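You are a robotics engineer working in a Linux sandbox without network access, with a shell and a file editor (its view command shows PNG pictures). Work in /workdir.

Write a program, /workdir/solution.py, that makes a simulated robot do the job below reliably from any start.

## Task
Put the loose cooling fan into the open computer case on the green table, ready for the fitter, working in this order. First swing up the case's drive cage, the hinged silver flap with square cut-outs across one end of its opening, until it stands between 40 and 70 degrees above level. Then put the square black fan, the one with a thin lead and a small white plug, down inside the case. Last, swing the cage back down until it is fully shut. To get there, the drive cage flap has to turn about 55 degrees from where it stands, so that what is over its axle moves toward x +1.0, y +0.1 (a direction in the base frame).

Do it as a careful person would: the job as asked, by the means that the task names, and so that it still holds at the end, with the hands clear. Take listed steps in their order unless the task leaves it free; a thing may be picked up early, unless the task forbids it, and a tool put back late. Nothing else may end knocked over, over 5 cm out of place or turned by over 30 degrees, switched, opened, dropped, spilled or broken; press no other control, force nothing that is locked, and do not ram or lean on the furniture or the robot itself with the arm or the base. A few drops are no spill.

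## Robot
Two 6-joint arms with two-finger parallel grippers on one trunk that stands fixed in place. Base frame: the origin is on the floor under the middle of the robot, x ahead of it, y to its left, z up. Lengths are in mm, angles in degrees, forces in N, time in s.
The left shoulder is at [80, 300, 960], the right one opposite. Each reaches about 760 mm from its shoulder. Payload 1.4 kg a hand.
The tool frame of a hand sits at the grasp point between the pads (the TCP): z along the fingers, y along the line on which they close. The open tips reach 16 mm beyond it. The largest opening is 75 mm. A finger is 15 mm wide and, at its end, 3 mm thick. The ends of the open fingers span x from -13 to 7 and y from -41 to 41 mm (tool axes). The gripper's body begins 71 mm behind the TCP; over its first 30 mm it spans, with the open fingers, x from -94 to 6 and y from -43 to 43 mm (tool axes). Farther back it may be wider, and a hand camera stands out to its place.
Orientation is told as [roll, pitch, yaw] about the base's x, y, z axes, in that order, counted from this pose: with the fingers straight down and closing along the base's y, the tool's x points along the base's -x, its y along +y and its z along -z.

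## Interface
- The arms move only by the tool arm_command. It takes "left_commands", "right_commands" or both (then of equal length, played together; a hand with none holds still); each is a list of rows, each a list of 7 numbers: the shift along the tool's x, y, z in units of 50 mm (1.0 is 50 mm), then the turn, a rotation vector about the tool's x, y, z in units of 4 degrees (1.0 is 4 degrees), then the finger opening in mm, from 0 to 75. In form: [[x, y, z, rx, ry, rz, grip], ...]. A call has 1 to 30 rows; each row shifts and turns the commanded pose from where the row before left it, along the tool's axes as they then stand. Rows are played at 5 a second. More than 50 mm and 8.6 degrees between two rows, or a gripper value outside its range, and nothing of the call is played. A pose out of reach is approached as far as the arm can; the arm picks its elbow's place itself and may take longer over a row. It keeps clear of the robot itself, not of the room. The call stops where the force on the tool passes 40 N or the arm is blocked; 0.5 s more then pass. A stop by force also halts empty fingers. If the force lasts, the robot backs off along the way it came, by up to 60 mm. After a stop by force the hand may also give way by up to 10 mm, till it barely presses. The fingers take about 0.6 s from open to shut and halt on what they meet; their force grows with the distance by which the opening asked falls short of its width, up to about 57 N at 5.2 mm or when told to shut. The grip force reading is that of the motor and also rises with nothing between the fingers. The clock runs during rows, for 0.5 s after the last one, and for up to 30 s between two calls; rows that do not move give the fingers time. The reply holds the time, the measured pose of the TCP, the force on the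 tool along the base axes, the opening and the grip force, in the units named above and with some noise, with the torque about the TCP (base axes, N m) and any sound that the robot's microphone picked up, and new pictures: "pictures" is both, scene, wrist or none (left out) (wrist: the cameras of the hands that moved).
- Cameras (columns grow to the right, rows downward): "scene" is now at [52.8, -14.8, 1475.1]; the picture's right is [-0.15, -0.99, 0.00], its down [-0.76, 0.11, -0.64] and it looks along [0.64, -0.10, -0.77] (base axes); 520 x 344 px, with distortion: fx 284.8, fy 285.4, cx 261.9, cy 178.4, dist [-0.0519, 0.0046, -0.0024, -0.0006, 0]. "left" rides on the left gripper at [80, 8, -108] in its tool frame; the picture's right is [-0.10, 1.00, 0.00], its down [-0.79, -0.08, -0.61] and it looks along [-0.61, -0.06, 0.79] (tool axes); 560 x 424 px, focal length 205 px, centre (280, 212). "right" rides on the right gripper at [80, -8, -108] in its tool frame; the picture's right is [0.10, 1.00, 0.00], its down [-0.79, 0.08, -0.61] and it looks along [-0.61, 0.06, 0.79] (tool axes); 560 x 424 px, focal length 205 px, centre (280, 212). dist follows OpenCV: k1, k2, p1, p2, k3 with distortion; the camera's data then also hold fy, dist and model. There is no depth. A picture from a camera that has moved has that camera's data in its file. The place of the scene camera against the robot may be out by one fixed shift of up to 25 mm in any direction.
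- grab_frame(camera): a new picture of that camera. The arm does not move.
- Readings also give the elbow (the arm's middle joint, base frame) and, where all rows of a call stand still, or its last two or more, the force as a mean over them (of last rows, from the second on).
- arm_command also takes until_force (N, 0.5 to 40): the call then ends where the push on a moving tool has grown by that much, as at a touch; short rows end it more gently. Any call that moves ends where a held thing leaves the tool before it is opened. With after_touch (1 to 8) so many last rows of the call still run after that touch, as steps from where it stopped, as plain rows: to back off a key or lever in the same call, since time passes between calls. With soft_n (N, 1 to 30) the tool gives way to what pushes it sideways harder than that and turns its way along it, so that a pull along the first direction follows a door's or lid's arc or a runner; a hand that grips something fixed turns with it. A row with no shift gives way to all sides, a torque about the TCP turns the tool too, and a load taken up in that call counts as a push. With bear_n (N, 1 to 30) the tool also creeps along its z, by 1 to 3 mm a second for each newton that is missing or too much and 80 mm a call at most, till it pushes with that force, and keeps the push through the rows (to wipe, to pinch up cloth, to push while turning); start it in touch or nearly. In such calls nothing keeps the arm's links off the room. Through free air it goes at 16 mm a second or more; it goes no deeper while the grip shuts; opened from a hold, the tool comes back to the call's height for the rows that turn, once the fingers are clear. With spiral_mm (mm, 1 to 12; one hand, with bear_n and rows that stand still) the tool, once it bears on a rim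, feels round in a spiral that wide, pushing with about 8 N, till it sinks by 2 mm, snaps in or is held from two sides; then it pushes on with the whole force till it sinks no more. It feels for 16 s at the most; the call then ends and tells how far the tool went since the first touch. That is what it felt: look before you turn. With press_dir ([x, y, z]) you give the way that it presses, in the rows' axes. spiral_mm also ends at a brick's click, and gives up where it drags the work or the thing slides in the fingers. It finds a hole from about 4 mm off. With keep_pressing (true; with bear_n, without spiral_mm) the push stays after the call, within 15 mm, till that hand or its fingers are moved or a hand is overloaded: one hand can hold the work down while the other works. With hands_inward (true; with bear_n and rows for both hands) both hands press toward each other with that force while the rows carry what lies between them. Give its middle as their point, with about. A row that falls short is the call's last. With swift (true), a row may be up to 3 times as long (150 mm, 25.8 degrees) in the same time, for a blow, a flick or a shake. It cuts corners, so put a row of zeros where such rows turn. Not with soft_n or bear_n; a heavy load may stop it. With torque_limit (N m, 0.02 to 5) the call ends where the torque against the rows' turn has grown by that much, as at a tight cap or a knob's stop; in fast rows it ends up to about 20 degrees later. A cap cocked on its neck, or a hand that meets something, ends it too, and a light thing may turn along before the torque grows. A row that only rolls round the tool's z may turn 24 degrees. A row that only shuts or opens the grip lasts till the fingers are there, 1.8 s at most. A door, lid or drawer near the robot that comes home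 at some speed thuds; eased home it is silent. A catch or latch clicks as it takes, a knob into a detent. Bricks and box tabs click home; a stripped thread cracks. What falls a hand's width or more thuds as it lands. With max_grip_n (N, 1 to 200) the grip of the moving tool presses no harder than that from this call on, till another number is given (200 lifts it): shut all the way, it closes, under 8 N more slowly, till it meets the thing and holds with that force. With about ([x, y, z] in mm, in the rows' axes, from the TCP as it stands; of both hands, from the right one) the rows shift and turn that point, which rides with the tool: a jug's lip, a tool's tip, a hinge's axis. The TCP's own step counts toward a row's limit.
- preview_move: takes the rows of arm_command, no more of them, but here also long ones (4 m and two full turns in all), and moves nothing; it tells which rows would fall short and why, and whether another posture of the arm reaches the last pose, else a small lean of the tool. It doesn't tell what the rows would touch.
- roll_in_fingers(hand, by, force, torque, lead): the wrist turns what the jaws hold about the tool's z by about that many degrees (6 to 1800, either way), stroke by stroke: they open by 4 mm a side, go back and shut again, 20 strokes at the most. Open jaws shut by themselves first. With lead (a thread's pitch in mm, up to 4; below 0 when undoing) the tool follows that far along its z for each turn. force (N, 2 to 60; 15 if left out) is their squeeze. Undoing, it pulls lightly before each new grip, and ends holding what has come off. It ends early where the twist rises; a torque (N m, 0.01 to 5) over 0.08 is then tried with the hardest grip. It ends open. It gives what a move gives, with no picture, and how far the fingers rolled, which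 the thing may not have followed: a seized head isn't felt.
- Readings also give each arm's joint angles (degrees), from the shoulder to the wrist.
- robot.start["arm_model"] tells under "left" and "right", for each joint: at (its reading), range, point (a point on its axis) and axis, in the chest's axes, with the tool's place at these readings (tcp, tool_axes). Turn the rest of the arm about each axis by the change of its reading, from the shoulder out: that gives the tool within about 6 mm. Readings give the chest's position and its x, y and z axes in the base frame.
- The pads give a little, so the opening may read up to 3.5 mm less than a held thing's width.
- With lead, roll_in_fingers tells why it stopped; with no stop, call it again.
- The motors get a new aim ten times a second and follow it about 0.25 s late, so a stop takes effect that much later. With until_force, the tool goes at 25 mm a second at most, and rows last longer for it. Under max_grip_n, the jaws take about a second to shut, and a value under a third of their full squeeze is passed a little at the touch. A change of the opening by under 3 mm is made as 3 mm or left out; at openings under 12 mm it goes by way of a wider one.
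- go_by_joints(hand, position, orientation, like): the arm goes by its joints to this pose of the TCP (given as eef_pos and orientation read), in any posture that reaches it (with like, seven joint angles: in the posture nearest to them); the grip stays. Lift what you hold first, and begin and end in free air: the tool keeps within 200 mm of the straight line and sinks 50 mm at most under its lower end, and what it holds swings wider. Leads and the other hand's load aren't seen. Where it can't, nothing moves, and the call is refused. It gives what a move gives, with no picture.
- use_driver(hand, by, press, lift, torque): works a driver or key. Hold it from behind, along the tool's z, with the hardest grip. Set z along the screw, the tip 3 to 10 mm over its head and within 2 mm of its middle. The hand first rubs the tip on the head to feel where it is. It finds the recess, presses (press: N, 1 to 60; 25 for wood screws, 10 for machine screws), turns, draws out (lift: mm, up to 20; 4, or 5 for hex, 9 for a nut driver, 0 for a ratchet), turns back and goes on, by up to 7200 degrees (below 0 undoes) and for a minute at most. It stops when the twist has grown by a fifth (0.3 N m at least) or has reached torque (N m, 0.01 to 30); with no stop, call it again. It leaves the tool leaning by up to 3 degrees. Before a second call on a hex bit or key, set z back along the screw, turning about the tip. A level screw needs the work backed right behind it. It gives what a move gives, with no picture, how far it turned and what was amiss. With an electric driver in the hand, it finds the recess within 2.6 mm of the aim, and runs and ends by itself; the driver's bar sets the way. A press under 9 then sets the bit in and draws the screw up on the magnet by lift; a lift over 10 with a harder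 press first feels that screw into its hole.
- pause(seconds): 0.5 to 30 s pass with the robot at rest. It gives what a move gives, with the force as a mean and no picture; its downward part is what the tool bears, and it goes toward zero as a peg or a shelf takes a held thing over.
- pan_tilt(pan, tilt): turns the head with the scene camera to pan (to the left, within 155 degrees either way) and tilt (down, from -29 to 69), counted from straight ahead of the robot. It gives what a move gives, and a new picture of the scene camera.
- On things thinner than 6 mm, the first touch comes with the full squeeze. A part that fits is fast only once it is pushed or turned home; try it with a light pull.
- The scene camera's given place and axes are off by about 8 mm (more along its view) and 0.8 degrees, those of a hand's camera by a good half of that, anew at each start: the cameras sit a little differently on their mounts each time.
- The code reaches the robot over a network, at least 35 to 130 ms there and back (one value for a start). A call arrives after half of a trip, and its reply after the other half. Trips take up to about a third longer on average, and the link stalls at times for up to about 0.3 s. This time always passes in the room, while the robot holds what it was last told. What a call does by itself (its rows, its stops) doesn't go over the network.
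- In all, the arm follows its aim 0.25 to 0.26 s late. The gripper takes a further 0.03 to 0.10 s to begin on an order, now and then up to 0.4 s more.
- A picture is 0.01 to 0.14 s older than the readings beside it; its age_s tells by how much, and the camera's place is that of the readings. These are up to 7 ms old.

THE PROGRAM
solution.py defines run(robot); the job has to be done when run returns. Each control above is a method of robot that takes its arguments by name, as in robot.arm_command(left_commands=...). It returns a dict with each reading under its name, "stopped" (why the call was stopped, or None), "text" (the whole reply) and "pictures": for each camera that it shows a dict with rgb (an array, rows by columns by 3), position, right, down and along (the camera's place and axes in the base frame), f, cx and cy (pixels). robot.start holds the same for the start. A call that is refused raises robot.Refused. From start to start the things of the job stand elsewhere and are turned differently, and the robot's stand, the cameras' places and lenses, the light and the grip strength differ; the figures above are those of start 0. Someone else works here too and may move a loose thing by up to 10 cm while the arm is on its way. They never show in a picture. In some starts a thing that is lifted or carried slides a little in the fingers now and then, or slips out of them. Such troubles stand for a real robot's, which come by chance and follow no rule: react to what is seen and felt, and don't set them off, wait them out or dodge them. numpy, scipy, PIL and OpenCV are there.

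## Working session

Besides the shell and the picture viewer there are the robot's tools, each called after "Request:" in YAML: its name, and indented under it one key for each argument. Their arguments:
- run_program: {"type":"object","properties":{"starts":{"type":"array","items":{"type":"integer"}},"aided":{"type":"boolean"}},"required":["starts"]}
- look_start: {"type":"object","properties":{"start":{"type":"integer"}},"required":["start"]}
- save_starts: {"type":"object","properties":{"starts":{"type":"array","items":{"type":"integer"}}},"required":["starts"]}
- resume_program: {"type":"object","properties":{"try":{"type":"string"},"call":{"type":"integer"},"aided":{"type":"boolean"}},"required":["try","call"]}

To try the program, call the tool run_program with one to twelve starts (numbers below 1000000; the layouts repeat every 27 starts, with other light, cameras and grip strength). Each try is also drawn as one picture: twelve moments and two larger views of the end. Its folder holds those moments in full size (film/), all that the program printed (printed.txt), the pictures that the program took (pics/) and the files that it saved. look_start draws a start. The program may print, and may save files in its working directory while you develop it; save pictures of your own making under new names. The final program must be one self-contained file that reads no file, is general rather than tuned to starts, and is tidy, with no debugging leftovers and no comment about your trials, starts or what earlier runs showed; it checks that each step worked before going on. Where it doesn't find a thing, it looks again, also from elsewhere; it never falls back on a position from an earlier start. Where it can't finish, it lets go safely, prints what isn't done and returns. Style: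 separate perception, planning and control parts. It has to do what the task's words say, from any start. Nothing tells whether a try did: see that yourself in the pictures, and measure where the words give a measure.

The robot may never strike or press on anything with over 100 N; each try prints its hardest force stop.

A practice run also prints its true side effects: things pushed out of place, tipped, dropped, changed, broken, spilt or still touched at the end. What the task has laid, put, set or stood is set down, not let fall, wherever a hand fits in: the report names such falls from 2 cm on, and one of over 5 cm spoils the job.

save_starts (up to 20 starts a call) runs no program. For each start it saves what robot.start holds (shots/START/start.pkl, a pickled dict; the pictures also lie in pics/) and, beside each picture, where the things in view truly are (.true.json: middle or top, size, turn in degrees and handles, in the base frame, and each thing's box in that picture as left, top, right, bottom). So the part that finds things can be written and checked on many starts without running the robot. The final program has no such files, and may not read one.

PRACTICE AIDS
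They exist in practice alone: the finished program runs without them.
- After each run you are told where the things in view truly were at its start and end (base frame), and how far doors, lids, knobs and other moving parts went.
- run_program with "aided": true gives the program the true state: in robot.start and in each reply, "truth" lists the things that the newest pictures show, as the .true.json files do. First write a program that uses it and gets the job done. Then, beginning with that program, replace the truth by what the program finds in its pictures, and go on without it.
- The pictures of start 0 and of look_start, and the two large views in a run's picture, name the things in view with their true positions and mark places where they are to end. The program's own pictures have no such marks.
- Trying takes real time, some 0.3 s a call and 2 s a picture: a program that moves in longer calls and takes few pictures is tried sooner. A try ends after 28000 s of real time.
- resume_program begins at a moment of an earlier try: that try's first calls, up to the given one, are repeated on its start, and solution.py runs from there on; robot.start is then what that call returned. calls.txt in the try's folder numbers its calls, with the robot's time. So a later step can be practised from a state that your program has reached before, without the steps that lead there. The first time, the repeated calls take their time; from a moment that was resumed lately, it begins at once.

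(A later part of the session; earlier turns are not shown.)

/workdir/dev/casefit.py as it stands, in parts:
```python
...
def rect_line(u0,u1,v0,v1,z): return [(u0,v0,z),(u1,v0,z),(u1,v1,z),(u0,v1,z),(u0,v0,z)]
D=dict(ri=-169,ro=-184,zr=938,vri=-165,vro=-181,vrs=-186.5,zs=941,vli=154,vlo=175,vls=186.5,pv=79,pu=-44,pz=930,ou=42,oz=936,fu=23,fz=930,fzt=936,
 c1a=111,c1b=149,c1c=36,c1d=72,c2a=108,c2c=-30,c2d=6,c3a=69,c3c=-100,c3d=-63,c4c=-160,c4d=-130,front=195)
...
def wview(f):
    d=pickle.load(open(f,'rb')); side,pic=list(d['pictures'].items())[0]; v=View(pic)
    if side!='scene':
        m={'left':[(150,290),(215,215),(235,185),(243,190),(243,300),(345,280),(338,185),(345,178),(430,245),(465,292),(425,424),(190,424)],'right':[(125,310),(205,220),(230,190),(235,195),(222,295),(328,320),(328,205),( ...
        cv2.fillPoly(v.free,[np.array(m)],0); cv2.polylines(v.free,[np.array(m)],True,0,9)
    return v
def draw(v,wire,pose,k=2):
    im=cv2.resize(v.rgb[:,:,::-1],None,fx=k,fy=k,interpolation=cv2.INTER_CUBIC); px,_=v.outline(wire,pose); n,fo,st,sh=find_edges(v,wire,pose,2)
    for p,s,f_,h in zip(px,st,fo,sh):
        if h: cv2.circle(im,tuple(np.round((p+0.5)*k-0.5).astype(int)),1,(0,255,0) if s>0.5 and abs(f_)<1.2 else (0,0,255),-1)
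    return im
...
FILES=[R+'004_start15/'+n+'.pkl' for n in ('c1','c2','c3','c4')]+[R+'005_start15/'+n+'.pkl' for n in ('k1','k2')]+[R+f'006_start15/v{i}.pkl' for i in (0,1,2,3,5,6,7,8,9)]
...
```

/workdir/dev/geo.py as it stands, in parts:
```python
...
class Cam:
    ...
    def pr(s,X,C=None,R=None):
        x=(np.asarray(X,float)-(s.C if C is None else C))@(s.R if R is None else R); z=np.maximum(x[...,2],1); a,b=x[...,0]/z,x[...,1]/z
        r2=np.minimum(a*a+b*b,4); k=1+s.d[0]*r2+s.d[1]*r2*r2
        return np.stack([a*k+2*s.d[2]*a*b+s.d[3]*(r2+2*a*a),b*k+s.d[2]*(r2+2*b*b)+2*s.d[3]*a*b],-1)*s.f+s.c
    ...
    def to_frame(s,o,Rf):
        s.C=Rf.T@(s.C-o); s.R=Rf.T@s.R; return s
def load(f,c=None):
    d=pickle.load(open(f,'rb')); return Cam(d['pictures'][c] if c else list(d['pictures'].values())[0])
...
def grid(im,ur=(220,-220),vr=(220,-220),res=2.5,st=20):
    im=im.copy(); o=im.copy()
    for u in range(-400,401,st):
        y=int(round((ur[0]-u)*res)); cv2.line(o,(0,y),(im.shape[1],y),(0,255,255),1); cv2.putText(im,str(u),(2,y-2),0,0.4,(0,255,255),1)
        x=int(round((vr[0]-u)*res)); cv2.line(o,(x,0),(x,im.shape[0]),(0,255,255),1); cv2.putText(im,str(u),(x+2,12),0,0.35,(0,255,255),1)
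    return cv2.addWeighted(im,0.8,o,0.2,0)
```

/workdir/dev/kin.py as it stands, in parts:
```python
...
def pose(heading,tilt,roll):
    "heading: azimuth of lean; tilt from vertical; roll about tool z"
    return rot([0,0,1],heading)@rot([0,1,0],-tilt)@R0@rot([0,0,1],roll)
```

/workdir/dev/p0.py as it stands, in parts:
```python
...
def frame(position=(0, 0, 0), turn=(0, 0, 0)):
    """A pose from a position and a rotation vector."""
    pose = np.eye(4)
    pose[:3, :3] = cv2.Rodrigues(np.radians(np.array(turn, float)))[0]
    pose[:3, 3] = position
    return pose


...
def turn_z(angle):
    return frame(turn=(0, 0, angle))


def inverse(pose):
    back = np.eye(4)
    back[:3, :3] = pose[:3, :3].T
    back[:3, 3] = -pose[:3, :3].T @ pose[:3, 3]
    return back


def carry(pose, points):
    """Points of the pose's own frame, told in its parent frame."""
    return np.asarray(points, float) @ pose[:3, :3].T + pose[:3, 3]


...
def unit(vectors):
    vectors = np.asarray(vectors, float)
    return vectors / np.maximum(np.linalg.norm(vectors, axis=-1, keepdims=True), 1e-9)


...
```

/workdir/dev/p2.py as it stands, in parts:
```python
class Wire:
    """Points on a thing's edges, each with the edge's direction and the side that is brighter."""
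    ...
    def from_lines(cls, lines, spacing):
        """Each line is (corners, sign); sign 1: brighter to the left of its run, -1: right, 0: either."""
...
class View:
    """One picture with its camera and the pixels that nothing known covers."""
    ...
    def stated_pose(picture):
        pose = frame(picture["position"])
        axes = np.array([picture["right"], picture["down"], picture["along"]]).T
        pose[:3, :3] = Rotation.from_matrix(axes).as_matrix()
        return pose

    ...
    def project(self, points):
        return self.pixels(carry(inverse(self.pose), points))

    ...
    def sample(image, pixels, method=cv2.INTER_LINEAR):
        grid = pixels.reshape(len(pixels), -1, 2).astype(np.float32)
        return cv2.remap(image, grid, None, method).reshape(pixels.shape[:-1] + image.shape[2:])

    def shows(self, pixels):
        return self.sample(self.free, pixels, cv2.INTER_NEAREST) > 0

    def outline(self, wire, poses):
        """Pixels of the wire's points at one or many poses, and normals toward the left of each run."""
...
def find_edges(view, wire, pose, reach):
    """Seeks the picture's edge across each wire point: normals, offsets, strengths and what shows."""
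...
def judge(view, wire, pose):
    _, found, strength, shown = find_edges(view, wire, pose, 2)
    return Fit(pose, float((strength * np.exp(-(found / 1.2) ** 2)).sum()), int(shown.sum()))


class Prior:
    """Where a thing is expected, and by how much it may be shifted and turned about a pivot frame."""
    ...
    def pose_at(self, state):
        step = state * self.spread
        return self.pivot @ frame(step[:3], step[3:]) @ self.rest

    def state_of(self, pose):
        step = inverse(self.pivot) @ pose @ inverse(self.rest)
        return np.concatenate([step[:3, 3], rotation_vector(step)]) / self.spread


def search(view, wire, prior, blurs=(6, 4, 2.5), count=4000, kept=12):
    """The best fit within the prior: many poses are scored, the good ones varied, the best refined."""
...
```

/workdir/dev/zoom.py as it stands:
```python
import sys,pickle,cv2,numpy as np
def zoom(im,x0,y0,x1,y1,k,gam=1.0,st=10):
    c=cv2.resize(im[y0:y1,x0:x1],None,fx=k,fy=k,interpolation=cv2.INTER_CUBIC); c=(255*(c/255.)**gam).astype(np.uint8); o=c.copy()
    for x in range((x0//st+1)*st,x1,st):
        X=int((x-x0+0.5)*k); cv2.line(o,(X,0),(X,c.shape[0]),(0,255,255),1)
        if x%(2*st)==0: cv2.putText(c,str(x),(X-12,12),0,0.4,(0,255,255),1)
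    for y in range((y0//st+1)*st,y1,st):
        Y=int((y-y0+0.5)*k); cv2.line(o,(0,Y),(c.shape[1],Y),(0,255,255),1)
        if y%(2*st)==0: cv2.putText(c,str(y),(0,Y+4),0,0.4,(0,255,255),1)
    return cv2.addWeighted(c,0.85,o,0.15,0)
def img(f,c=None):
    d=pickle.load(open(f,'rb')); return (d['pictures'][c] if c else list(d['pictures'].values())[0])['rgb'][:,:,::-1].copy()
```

View /workdir/dev/a.png

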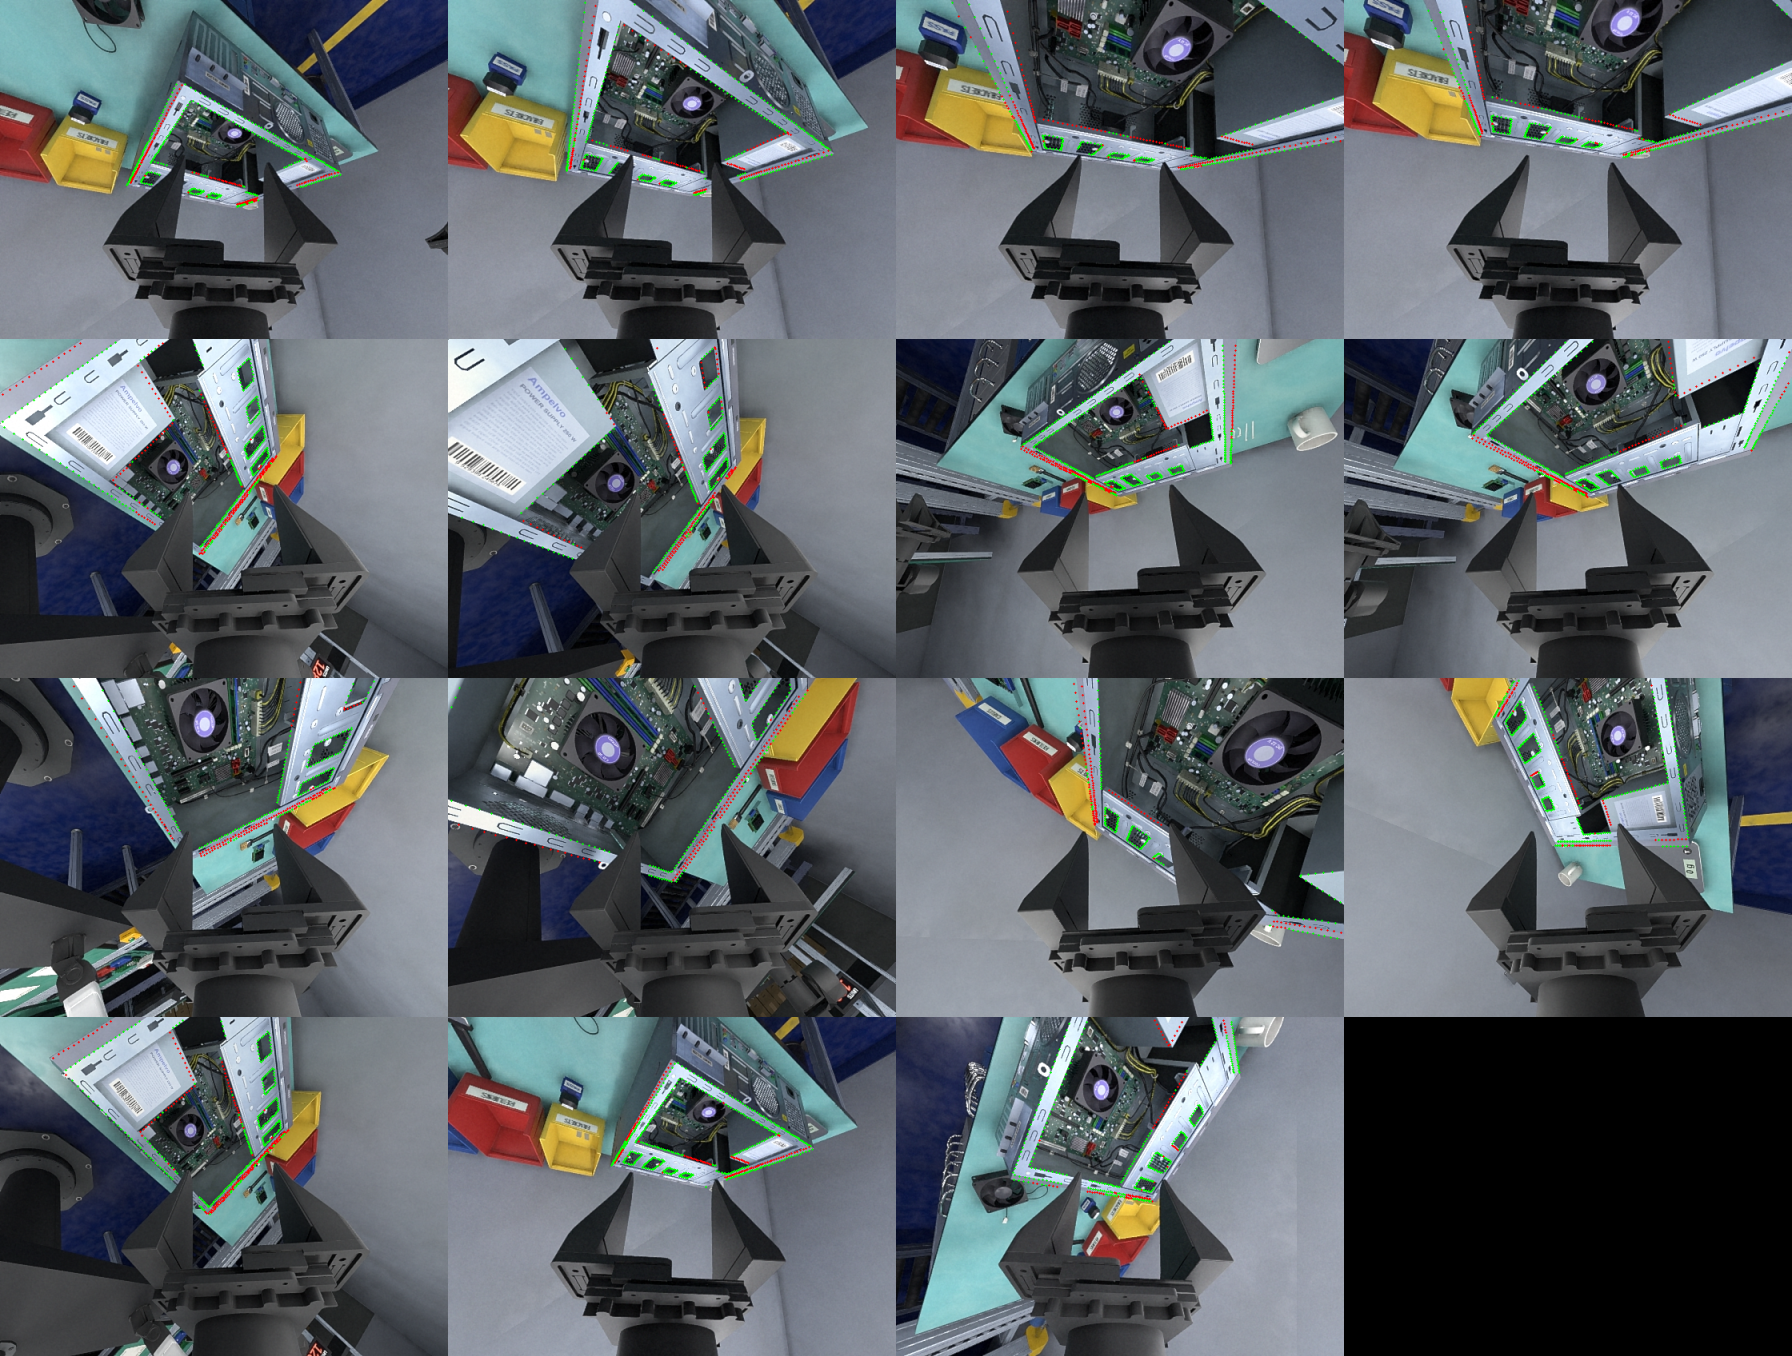

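```bash
cd /workdir/dev; cat > ba.py <<'E'
from casefit import *
import casefit
from scipy.optimize import least_squares
D.update(lr=14.,lz=857.,lu=-71,lv=-20.5,zro=938.,zl=938.,zlo=938,zri=938.,zrear=938,ub=-184,vb=-186.5)
def circle(u,v,z,r,n=16): return [(u+r*np.cos(a),v+r*np.sin(a),z) for a in np.linspace(0,2*np.pi,n+1)]
def lines2(D):
    d=type('d',(),D); z=d.zr-780; 
    L=[([(d.ri,-163,d.zrear-780),(d.ri,77,d.zrear-780)],1),([(d.ro,170,d.zrear-780),(d.ro,-178,d.zrear-780)],1),([(20,d.vri,z),(-166,d.vri,z)],1),
       ([(-180,d.vro,d.zro-780),(165,d.vro,d.zro-780)],1),([(-180,d.vrs,d.zs-780),(180,d.vrs,d.zs-780)],0),([(-42,d.vli,d.zl-780),(40,d.vli,d.zl-780)],1),([(165,d.vlo,d.zlo-780),(-180,d.vlo,d.zlo-780)],1),([(-180,d.vls,d.zs-780),(180,d.vls,d.zs-780)],0),
       ([(-160,d.pv,d.pz-780),(d.pu,d.pv,d.pz-780),(d.pu,150,d.pz-780)],1),([(d.ou,150,d.oz-780),(d.ou,108,d.oz-780)],1),
       ([(d.fu,90,d.fz-780),(d.fu,-160,d.fz-780)],1),(circle(d.lu,d.lv,d.lz-780,d.lr),1)]
    for a,c,e in ((d.c1a,d.c1c,d.c1d),(d.c2a,d.c2c,d.c2d),(d.c3a,d.c3c,d.c3d),(d.c3a,d.c4c,d.c4d)): L.append((rect_line(a,d.c1b,c,e,d.fzt-780),-1))
    return L
counts=None
def wire(D):
    global counts
    L=lines2(D); segs=[(np.array(a,float),np.array(b,float),s) for c,s in L for a,b in zip(c,c[1:])]
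    if counts is None: counts=[max(1,round(np.linalg.norm(b-a)/6)) for a,b,s in segs]
    P=np.vstack([a+(b-a)*((np.arange(n)+.5)/n)[:,None] for (a,b,s),n in zip(segs,counts)]); T=np.vstack([[unit(b-a)]*n for (a,b,s),n in zip(segs,counts)])
    return Wire(P,T,np.concatenate([[s]*n for (a,b,s),n in zip(segs,counts)]).astype(float))
if __name__=='__main__':
  P=pickle.load(open('poses.pkl','rb')); V={f:wview(f) for f in FILES}
  keys=[k for k in D if k not in ('front','ub','vb')]; D0=dict(D)
  sig={k:6. for k in keys}; sig.update(lu=0.05,lv=0.05,zr=0.05)
  for it,reach in enumerate((8,6,6,4,4,3,3,2,2)):
    W=wire(D); M=[]
    for f in FILES:
        n,fo,st,sh=find_edges(V[f],W,P[f],reach); px,_=V[f].outline(W,P[f]); ok=st>0.3; M.append((ok,n[ok],px[ok]+fo[ok,None]*n[ok],st[ok]))
    def res(x):
        d=dict(D); d.update(zip(keys,x[:len(keys)])); w=wire(d); out=[(x[:len(keys)]-[D0[k] for k in keys])/[sig[k] for k in keys]*0.3,[(d['vls']-d['vrs']-373)*0.5]]
        for i,f in enumerate(FILES):
            s=x[len(keys)+6*i:][:6]; ok,n,t,st=M[i]; pose=P[f]@frame(s[:3],s[3:])
            out.append(((V[f].project(carry(pose,w.points[ok]))-t)*n).sum(1)*st)
        return np.concatenate(out)
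    r=least_squares(res,np.r_[[D[k] for k in keys],np.zeros(6*len(FILES))],loss='cauchy',f_scale=reach*0.2,max_nfev=8)
    D.update(zip(keys,r.x))
    for i,f in enumerate(FILES): s=r.x[len(keys)+6*i:][:6]; P[f]=P[f]@frame(s[:3],s[3:])
    print(it,np.median(np.abs(r.fun)),len(r.fun))
  print({k:round(float(D[k]),1) for k in keys}); pickle.dump((D,P),open('ba.pkl','wb'))
  for f in FILES:
    ft=judge(V[f],wire(D),P[f]); pr=Prior(frame((635,81.5,780)),frame(V[f].pose[:3,3]),1,1); print(f[-6:],round(ft.hits),ft.shown,np.round(pr.state_of(P[f]),1))
E
time python3 ba.py
```

```text
0 0.33622195460304133 6433
1 0.23476480209948486 6376
2 0.22788031834089476 6370
3 0.1791238893210293 6204
4 0.17349769705259255 6203
5 0.16139177819603304 6065
6 0.1596688141038517 6064
7 0.14258761378111046 5881
8 0.1413031054143082 5872
{'ri': -172.0, 'ro': -185.8, 'zr': 938.0, 'vri': -166.5, 'vro': -186.0, 'vrs': -188.0, 'zs': 938.6, 'vli': 150.3, 'vlo': 172.1, 'vls': 185.0, 'pv': 78.5, 'pu': -39.3, 'pz': 929.2, 'ou': 41.4, 'oz': 934.7, 'fu': 24.3, 'fz': 933.4, 'fzt': 934.8, 'c1a': 110.1, 'c1b': 145.5, 'c1c': 33.5, 'c1d': 69.0, 'c2a': 106.8, 'c2c': -33.9, 'c2d': 4.0, 'c3a': 67.7, 'c3c': -101.3, 'c3d': -65.1, 'c4c': -160.9, 'c4d': -131.0, 'lr': 17.1, 'lz': 850.5, 'lu': -71.0, 'lv': -20.5, 'zro': 927.6, 'zl': 937.3, 'zlo': 943.1, 'zri': 938.0, 'zrear': 938.0}
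c1.pkl 403 448 [12.1 11.1  5.  -1.5 -0.1 -0.1]
c2.pkl 397 490 [10.7  8.8  3.9 -1.  -0.7 -0.4]
c3.pkl 341 449 [ 9.6 10.3  8.4 -1.1 -0.4 -0.5]
c4.pkl 354 443 [ 8.   8.7  2.6 -1.7  0.6 -0.6]
k1.pkl 339 455 [ 2.4 -4.8 -0.8  0.1 -0.   2.8]
k2.pkl 284 366 [ 1.3 -7.5  1.2  0.1 -0.1  2.7]
v0.pkl 434 581 [ 9.4 -0.2 -3.8  0.6  0.7  2.3]
v1.pkl 357 489 [ 7.7  0.2 -1.5  0.4  0.5  1.9]
v2.pkl 237 329 [ 3.4 -5.   1.2  0.6 -0.1  2. ]
v3.pkl 207 285 [ 1.1 -6.4  3.5  0.5 -0.2  2.1]
v5.pkl 192 289 [ 6.7  1.6 -3.2 -0.6  0.9  1.9]
v6.pkl 330 416 [  5.9   3.7 -12.2  -0.5   0.5   1.9]
v7.pkl 353 463 [ 3.5 -6.1 -1.1  0.4 -0.2  2.4]
v8.pkl 506 563 [13.7  9.5  3.2 -1.3 -0.  -0.4]
v9.pkl 351 434 [14.  -3.  -3.4 -1.2  0.1 -0.4]
real	0m21.426s
user	0m30.724s
sys	0m0.164s
```

```bash
cd /workdir/dev; cat > sweep.py <<'E'
from ba import *
from geo import grid
D,P=pickle.load(open('ba.pkl','rb')); V={f:wview(f) for f in FILES}
ur=(140,-190);vr=(100,-195);res=1.5
u=np.linspace(*ur,int(330*res)+1); v=np.linspace(*vr,int(295*res)+1); U,VV=np.meshgrid(u,v,indexing='ij')
def warp(f,z):
    X=np.stack([U,VV,U*0+z-780],-1); vw=V[f]; px=vw.project(carry(P[f],X)); C=(inverse(P[f])@vw.pose)[:3,3]
    H=X+(C-X)*((157-X[...,2])/(C[2]-X[...,2]))[...,None]
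    ok=vw.shows(px)&(H[...,0]>-171)&(H[...,0]<23)&(H[...,1]>-165)&(H[...,1]<78)
    return cv2.GaussianBlur(vw.sample(vw.rgb,px).astype(np.float32),(0,0),0.8),ok
zs=np.arange(780,870,1.5); best=np.full(U.shape,-9.);bz=np.zeros(U.shape);col=np.zeros(U.shape+(3,))
for z in zs:
    Ws=[warp(f,z) for f in FILES]; N=[];O=[]
    for im,ok in Ws:
        g=np.log(im.mean(2)+10); g=g-cv2.GaussianBlur(g,(0,0),4); N.append(g/np.sqrt(cv2.GaussianBlur(g*g,(0,0),4)+0.002)*ok);O.append(ok)
    N=np.array(N);n=np.sum(O,0); s=cv2.GaussianBlur((N.sum(0)**2-(N**2).sum(0))/(n*(n-1)+6),(0,0),3.5)
    c=sum(im*ok[...,None] for im,ok in Ws)/(n[...,None]+1e-6)
    m=s>best; best[m]=s[m];bz[m]=z;col[m]=c[m]
h=cv2.applyColorMap(np.clip((bz-780)/50*255,0,255).astype(np.uint8),cv2.COLORMAP_TURBO); h[best<0.08]=0
k=2; f=lambda a:grid(cv2.resize(a,None,fx=k,fy=k),ur,vr,res*k)
col=(255*(np.clip(col[:,:,::-1]/200,0,1))**0.7).astype(np.uint8)
bar=cv2.applyColorMap(np.tile(np.linspace(255,0,int(991/1)+1).astype(np.uint8)[:,None],(1,30)),cv2.COLORMAP_TURBO)
for z in range(780,831,10): cv2.putText(bar,str(z),(0,int(991-(z-780)/50*975)),0,0.45,(255,255,255),1)
cv2.imwrite('a.png',np.hstack([f(col),f(h),bar]))
E
time python3 sweep.py
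```

```text
real	0m28.239s
user	0m28.726s
sys	0m0.704s
```

View /workdir/dev/a.png

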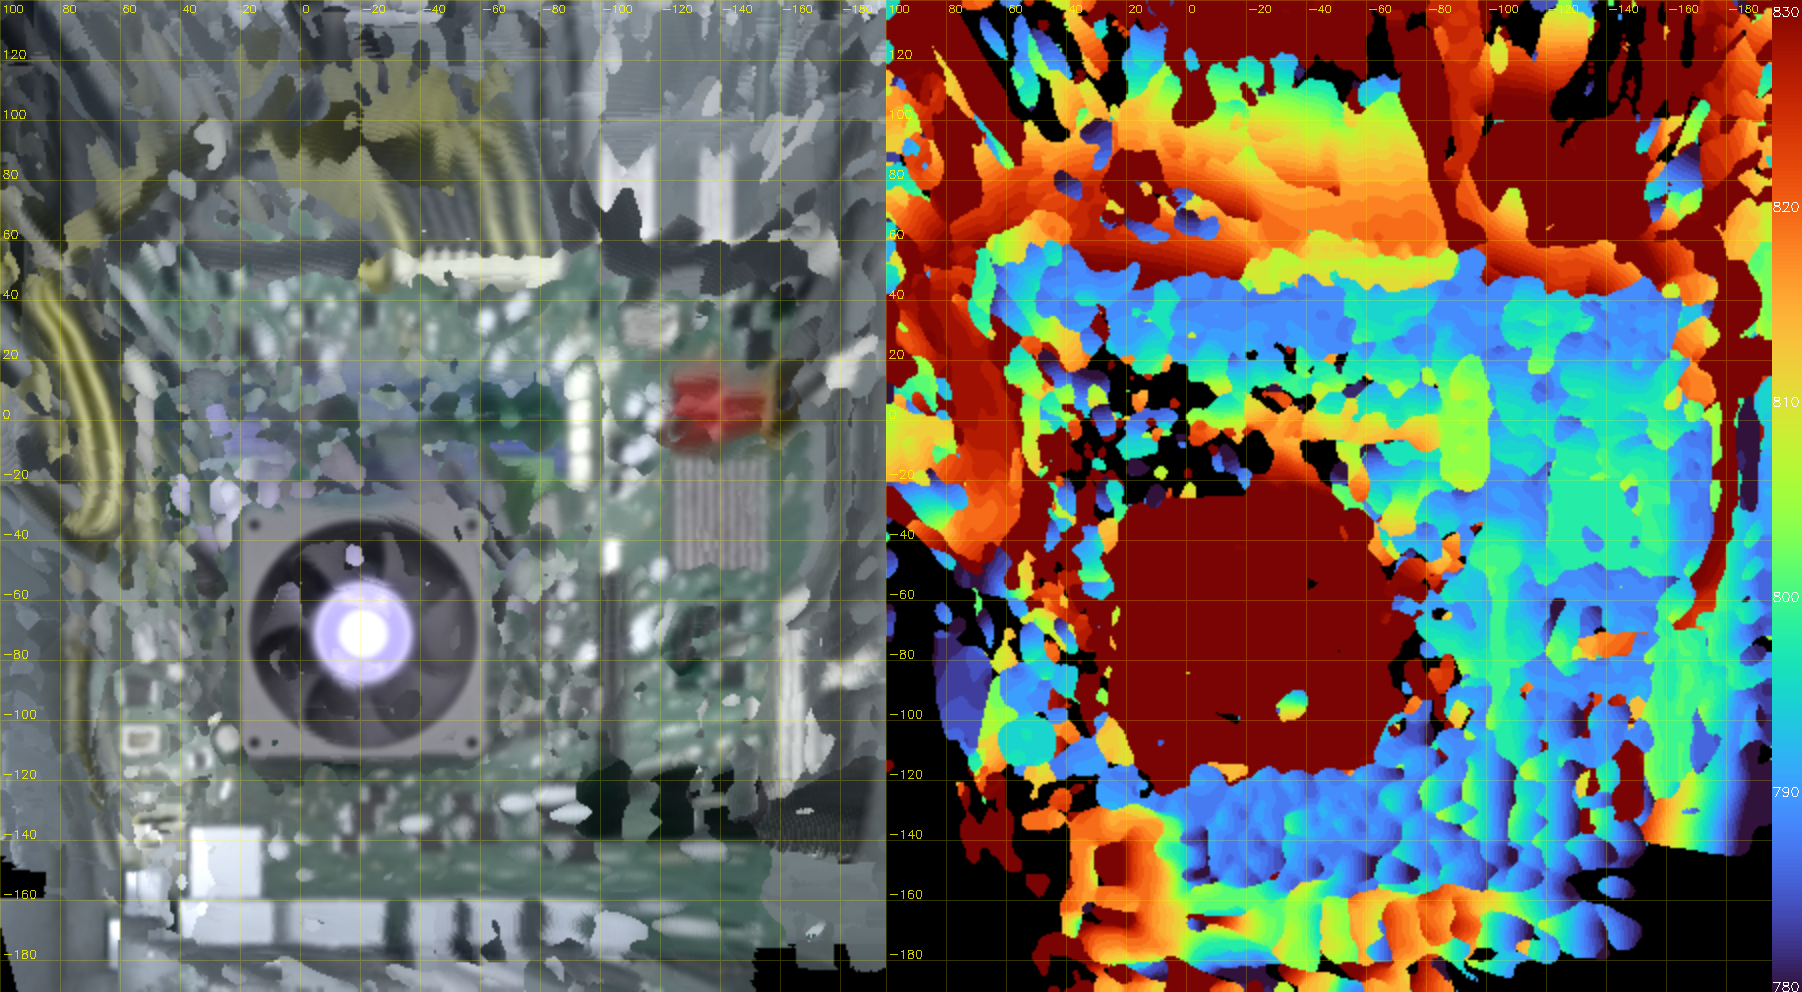

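```bash
cd /workdir/dev; cat > hand.py <<'E'
from geo import *
out=[]
for n,ax in (('h1',0),('h2',1),('h3',1)):
    f=f'/workdir/runs/006_start15/{n}.pkl'; d=pickle.load(open(f,'rb')); c=load(f).to_frame(*d['other'][:2]); print(c.C)
    res=2.5; z=np.linspace(-300,50,int(350*res)+1); a=np.linspace(130,-170,int(300*res)+1) if ax==0 else np.linspace(100,-100,int(200*res)+1)
    Z,A=np.meshgrid(z,a,indexing='ij'); X=np.stack([A,A*0,Z],-1) if ax==0 else np.stack([A*0-44,A,Z],-1)
    m=c.pr(X).astype(np.float32); im=cv2.remap(c.rgb[:,:,::-1].copy(),m[...,0],m[...,1],cv2.INTER_CUBIC); im=(255*(im/255)**0.55).astype(np.uint8)
    out.append(grid(im,(300,-50),(a[0],a[-1]),res))
cv2.imwrite('a.png',np.hstack(out))
E
python3 hand.py
```

```text
[ 57.92913603 297.01058198 -75.32256893]
[-295.94669133   62.64392164  -85.40436157]
[295.39914573 -56.33384536 -85.68513622]
```

View /workdir/dev/a.png

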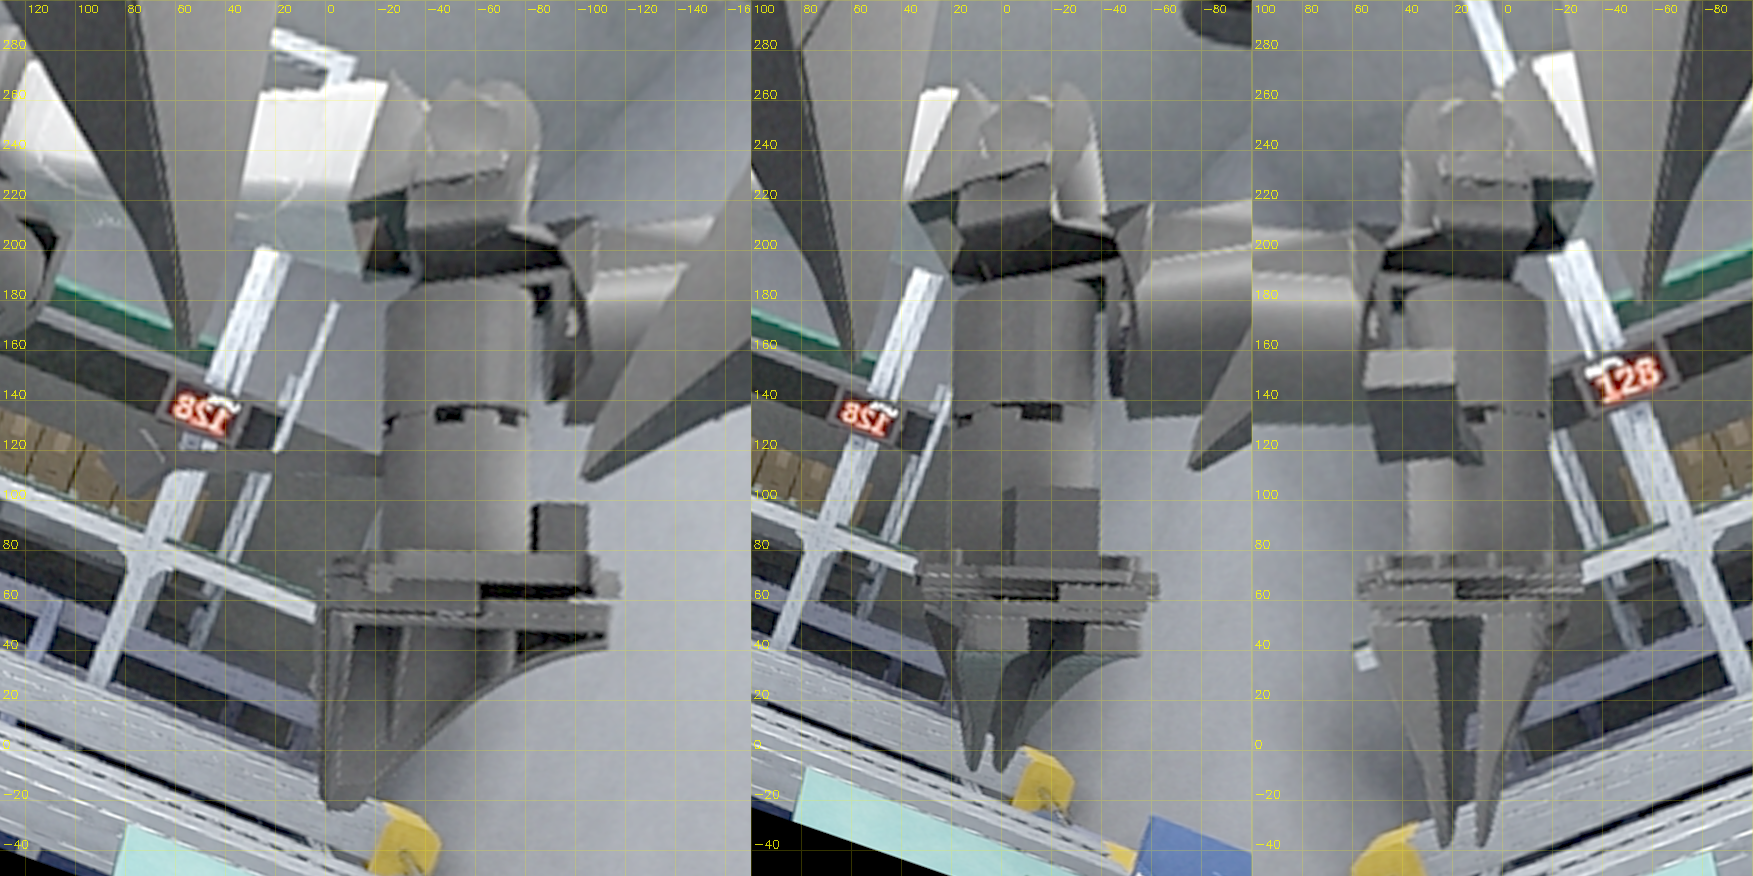

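```bash
cd /workdir/dev; cat > fanfit.py <<'E'
from ba import *
from zoom import zoom
def fanlines(h=40,bore=38.3,hub=16.3,zh=24.5):
    L=[]
    for k in range(4):
        T=turn_z(90*k); L.append((carry(T,[(h,-36,25),(h,36,25)]),0))
    L+=[(circle(0,0,25,bore,32),-1),(circle(0,0,zh,hub,16),0)]
    return L
ims=[]
for n in ('f1','f2','f3'):
    v=wview(R+'004_start15/'+n+'.pkl'); W=Wire.from_lines(fanlines(),3); pr=Prior(frame((490,-212,780),(0,0,120)),frame(v.pose[:3,3]),12,2.5)
    ft=search(v,W,pr); print(ft.hits,ft.shown,np.round(pr.state_of(ft.pose)*pr.spread,1))
    u=np.linspace(60,-60,601); U,VV=np.meshgrid(u,u,indexing='ij')
    im=v.sample(v.rgb,v.project(carry(ft.pose,np.stack([U,VV,U*0+25],-1))),cv2.INTER_CUBIC)[:,:,::-1]; im=(255*(im/255)**0.6).astype(np.uint8)
    from geo import grid
    ims.append(grid(im,(60,-60),(60,-60),5,10))
cv2.imwrite('a.png',np.hstack(ims))
E
python3 fanfit.py
```

```text
167.72619110884926 224 [12.5  6.4 -2.6 -1.4  0.8  1.1]
163.72371062487724 224 [ 9.2  5.5 -3.5 -1.2  0.5  1.5]
156.87325257843267 214 [11.6  7.9 -0.7 -1.6  0.2  1.5]
```

View /workdir/dev/a.png

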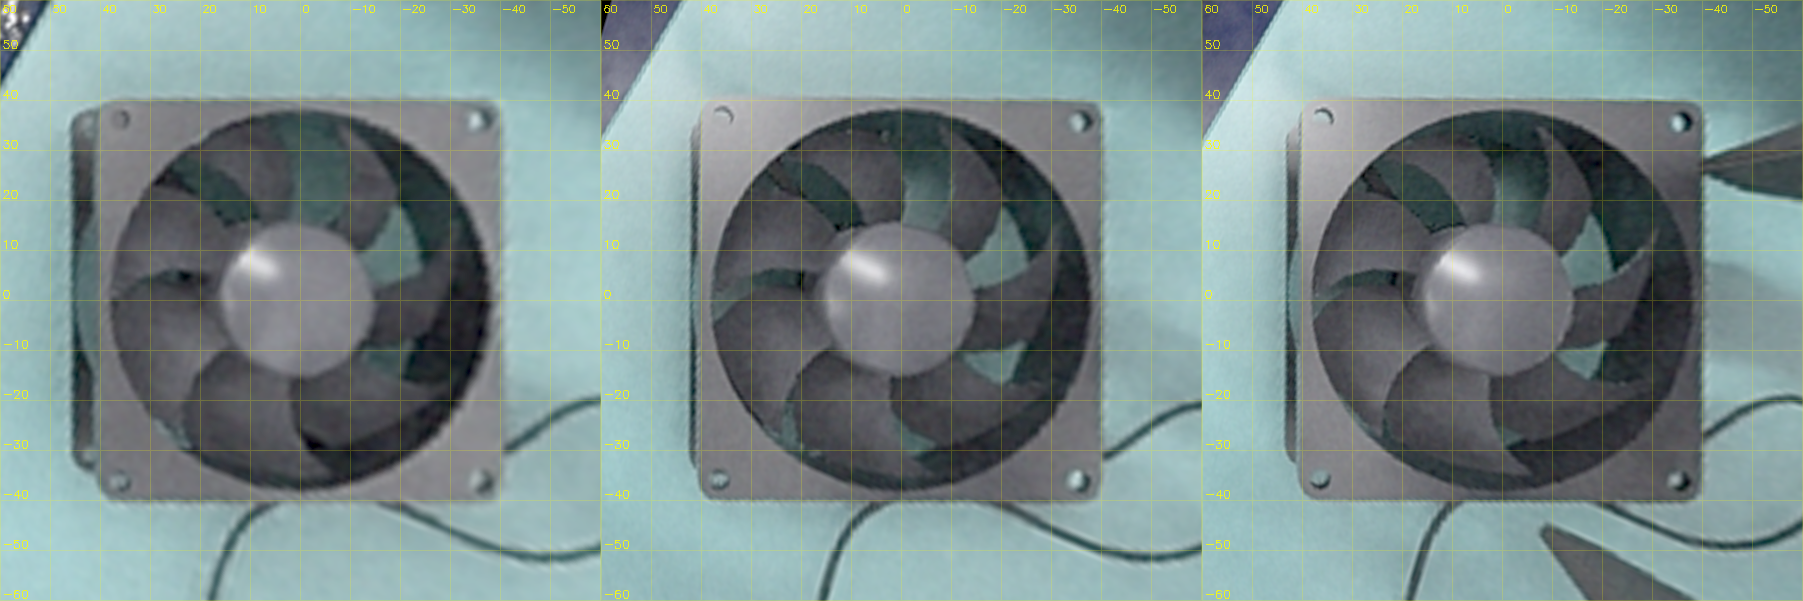

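```bash
cd /workdir/dev; cat > fingba.py <<'E'
import pickle,sys
exec(open('p0.py').read()); exec(open('p2.py').read())
from scipy.optimize import least_squares
from kin import ori2R
F=dict(x=5.,t0=2.3,z0=14.,t1=8.5,z1=-10.,t2=22.5,z2=-52.,ix0=-7.,ix1=-45.,pz=-54.,tipz=16.)
def flines(F,w=75):
    d=type('d',(),F); L=[]
    for s in (1,-1):
        h=w/2
        L+=[([(d.x,s*(h+d.t0),d.z0),(d.x,s*(h+d.t1),d.z1),(d.x,s*(h+d.t2),d.z2)],0),([(d.ix0,s*h,14),(d.ix1,s*h,-27)],0),([(d.x,s*(h+0.3),d.tipz),(d.x,s*(h+1.8),d.tipz)],0),([(d.x-2,s*h,d.pz),(d.x-14,s*h,d.pz)],0)]
    return L
counts=None
def wire(F):
    global counts
    segs=[(np.array(a,float),np.array(b,float),s) for c,s in flines(F) for a,b in zip(c,c[1:])]
    if counts is None: counts=[max(2,round(np.linalg.norm(b-a)/2)) for a,b,s in segs]
    P=np.vstack([a+(b-a)*((np.arange(n)+.5)/n)[:,None] for (a,b,s),n in zip(segs,counts)]); T=np.vstack([[unit(b-a)]*n for (a,b,s),n in zip(segs,counts)])
    return Wire(P,T,np.zeros(len(P)))
def mount(side):
    s=1 if side=='left' else -1
    return View.stated_pose(dict(position=[80,8*s,-107.7],right=[-0.098*s,0.995,0],down=[-0.787,-0.0775*s,-0.612],along=[-0.609,-0.06*s,0.791]))
V=[]
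for s in range(27):
    d=pickle.load(open(f'/workdir/shots/{s}/start.pkl','rb'))
    for side in ('left','right'): V.append((s,side,View(d['pictures'][side],mount(side))))
W=wire(F); PR=[Prior(np.eye(4),v.pose,(4,4,5),0.45) for s,_,v in V]
P=[search(v,W,pr,blurs=(4,2.5,1.5),count=1500,kept=6).pose for (_,_,v),pr in zip(V,PR)]
keys=list(F); F0=dict(F)
for it,reach in enumerate((4,4,3,3,2,2)):
    W=wire(F); M=[]
    for (_,_,v),p in zip(V,P):
        n,fo,st,sh=find_edges(v,W,p,reach); px,_=v.outline(W,p); ok=st>0.3; M.append((ok,n[ok],px[ok]+fo[ok,None]*n[ok],st[ok]))
    def one(i,w,s):
        ok,n,t,st=M[i]; return np.r_[((V[i][2].project(carry(PR[i].pose_at(s),w.points[ok]))-t)*n).sum(1)*st,s*0.5]
    def res(x):
        w=wire(dict(zip(keys,x[:len(keys)])))
        return np.concatenate([(x[:len(keys)]-[F0[k] for k in keys])*0.1]+[one(i,w,x[len(keys)+6*i:][:6]) for i in range(len(V))])
    x0=np.r_[[F[k] for k in keys],np.concatenate([pr.state_of(p) for pr,p in zip(PR,P)])]
    sp=np.zeros((len(res(x0)),len(x0))); sp[:,:len(keys)]=1; r0=len(keys)
    for i,m in enumerate(M): n=m[0].sum()+6; sp[r0:r0+n,len(keys)+6*i:len(keys)+6*i+6]=1; r0+=n
    r=least_squares(res,x0,loss='cauchy',f_scale=reach*0.25,max_nfev=30,jac_sparsity=sp,x_scale='jac')
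    F.update(zip(keys,r.x)); S=r.x[len(keys):].reshape(-1,6); P=[pr.pose_at(s) for pr,s in zip(PR,S)]
    print(it,np.median(np.abs(r.fun)),{k:round(float(v),1) for k,v in F.items()})
S=S*PR[0].spread; print(S.mean(0).round(2),S.std(0).round(2),np.abs(S).max(0).round(1),S[::2].mean(0).round(1),S[1::2].mean(0).round(1))
print([round(judge(v,wire(F),p).share,2) for (_,_,v),p in zip(V,P)])
from casefit import draw
cv2.imwrite('a.png',np.vstack([np.hstack([draw(V[i][2],wire(F),P[i],2.5)[400:850,280:1180] for i in (j,j+1)]) for j in (0,8,30)]))
E
time python3 fingba.py
```

```text
0 0.25663252249836743 {'x': 5.1, 't0': 2.2, 'z0': 14.8, 't1': 7.8, 'z1': -13.4, 't2': 23.3, 'z2': -50.5, 'ix0': -13.4, 'ix1': -40.1, 'pz': -54.3, 'tipz': 16.5}
1 0.23504696479875753 {'x': 5.1, 't0': 2.1, 'z0': 14.7, 't1': 7.4, 'z1': -12.5, 't2': 23.2, 'z2': -50.6, 'ix0': -13.2, 'ix1': -40.6, 'pz': -54.5, 'tipz': 16.4}
2 0.21848120201482402 {'x': 5.1, 't0': 2.1, 'z0': 14.5, 't1': 7.0, 'z1': -11.8, 't2': 23.2, 'z2': -50.7, 'ix0': -13.3, 'ix1': -40.5, 'pz': -54.6, 'tipz': 16.2}
3 0.21206310176707321 {'x': 5.1, 't0': 2.1, 'z0': 14.6, 't1': 6.8, 'z1': -11.3, 't2': 23.2, 'z2': -50.8, 'ix0': -13.3, 'ix1': -40.6, 'pz': -54.6, 'tipz': 16.0}
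4 0.19529611523974902 {'x': 5.1, 't0': 2.1, 'z0': 14.5, 't1': 6.6, 'z1': -11.0, 't2': 23.2, 'z2': -50.8, 'ix0': -13.4, 'ix1': -40.5, 'pz': -54.6, 'tipz': 15.9}
5 0.18835348235199265 {'x': 5.2, 't0': 2.1, 'z0': 14.4, 't1': 6.5, 'z1': -10.9, 't2': 23.1, 'z2': -50.9, 'ix0': -13.4, 'ix1': -40.5, 'pz': -54.6, 'tipz': 15.8}
[ 0.09  0.21 -4.42 -0.11  0.05  0.05] [2.75 2.86 4.69 0.2  0.15 0.35] [ 6.1 10.2 15.5  0.6  0.4  0.8] [ 0.3  0.6 -4.6 -0.1  0.   0.1] [-0.1 -0.2 -4.3 -0.2  0.1 -0. ]
[0.76, 0.85, 0.82, 0.77, 0.56, 0.87, 0.76, 0.86, 0.77, 0.88, 0.85, 0.84, 0.33, 0.92, 0.77, 0.78, 0.81, 0.78, 0.87, 0.87, 0.84, 0.81, 0.83, 0.89, 0.62, 0.85, 0.71, 0.91, 0.68, 0.82, 0.88, 0.82, 0.72, 0.85, 0.39, 0.89, 0.84, 0.9, 0.77, 0.86, 0.8, 0.79, 0.67, 0.87, 0.88, 0.81, 0.79, 0.84, 0.72, 0.81, 0.85, 0.81, 0.84, 0.92]
real	0m35.909s
user	0m34.845s
sys	0m1.596s
```

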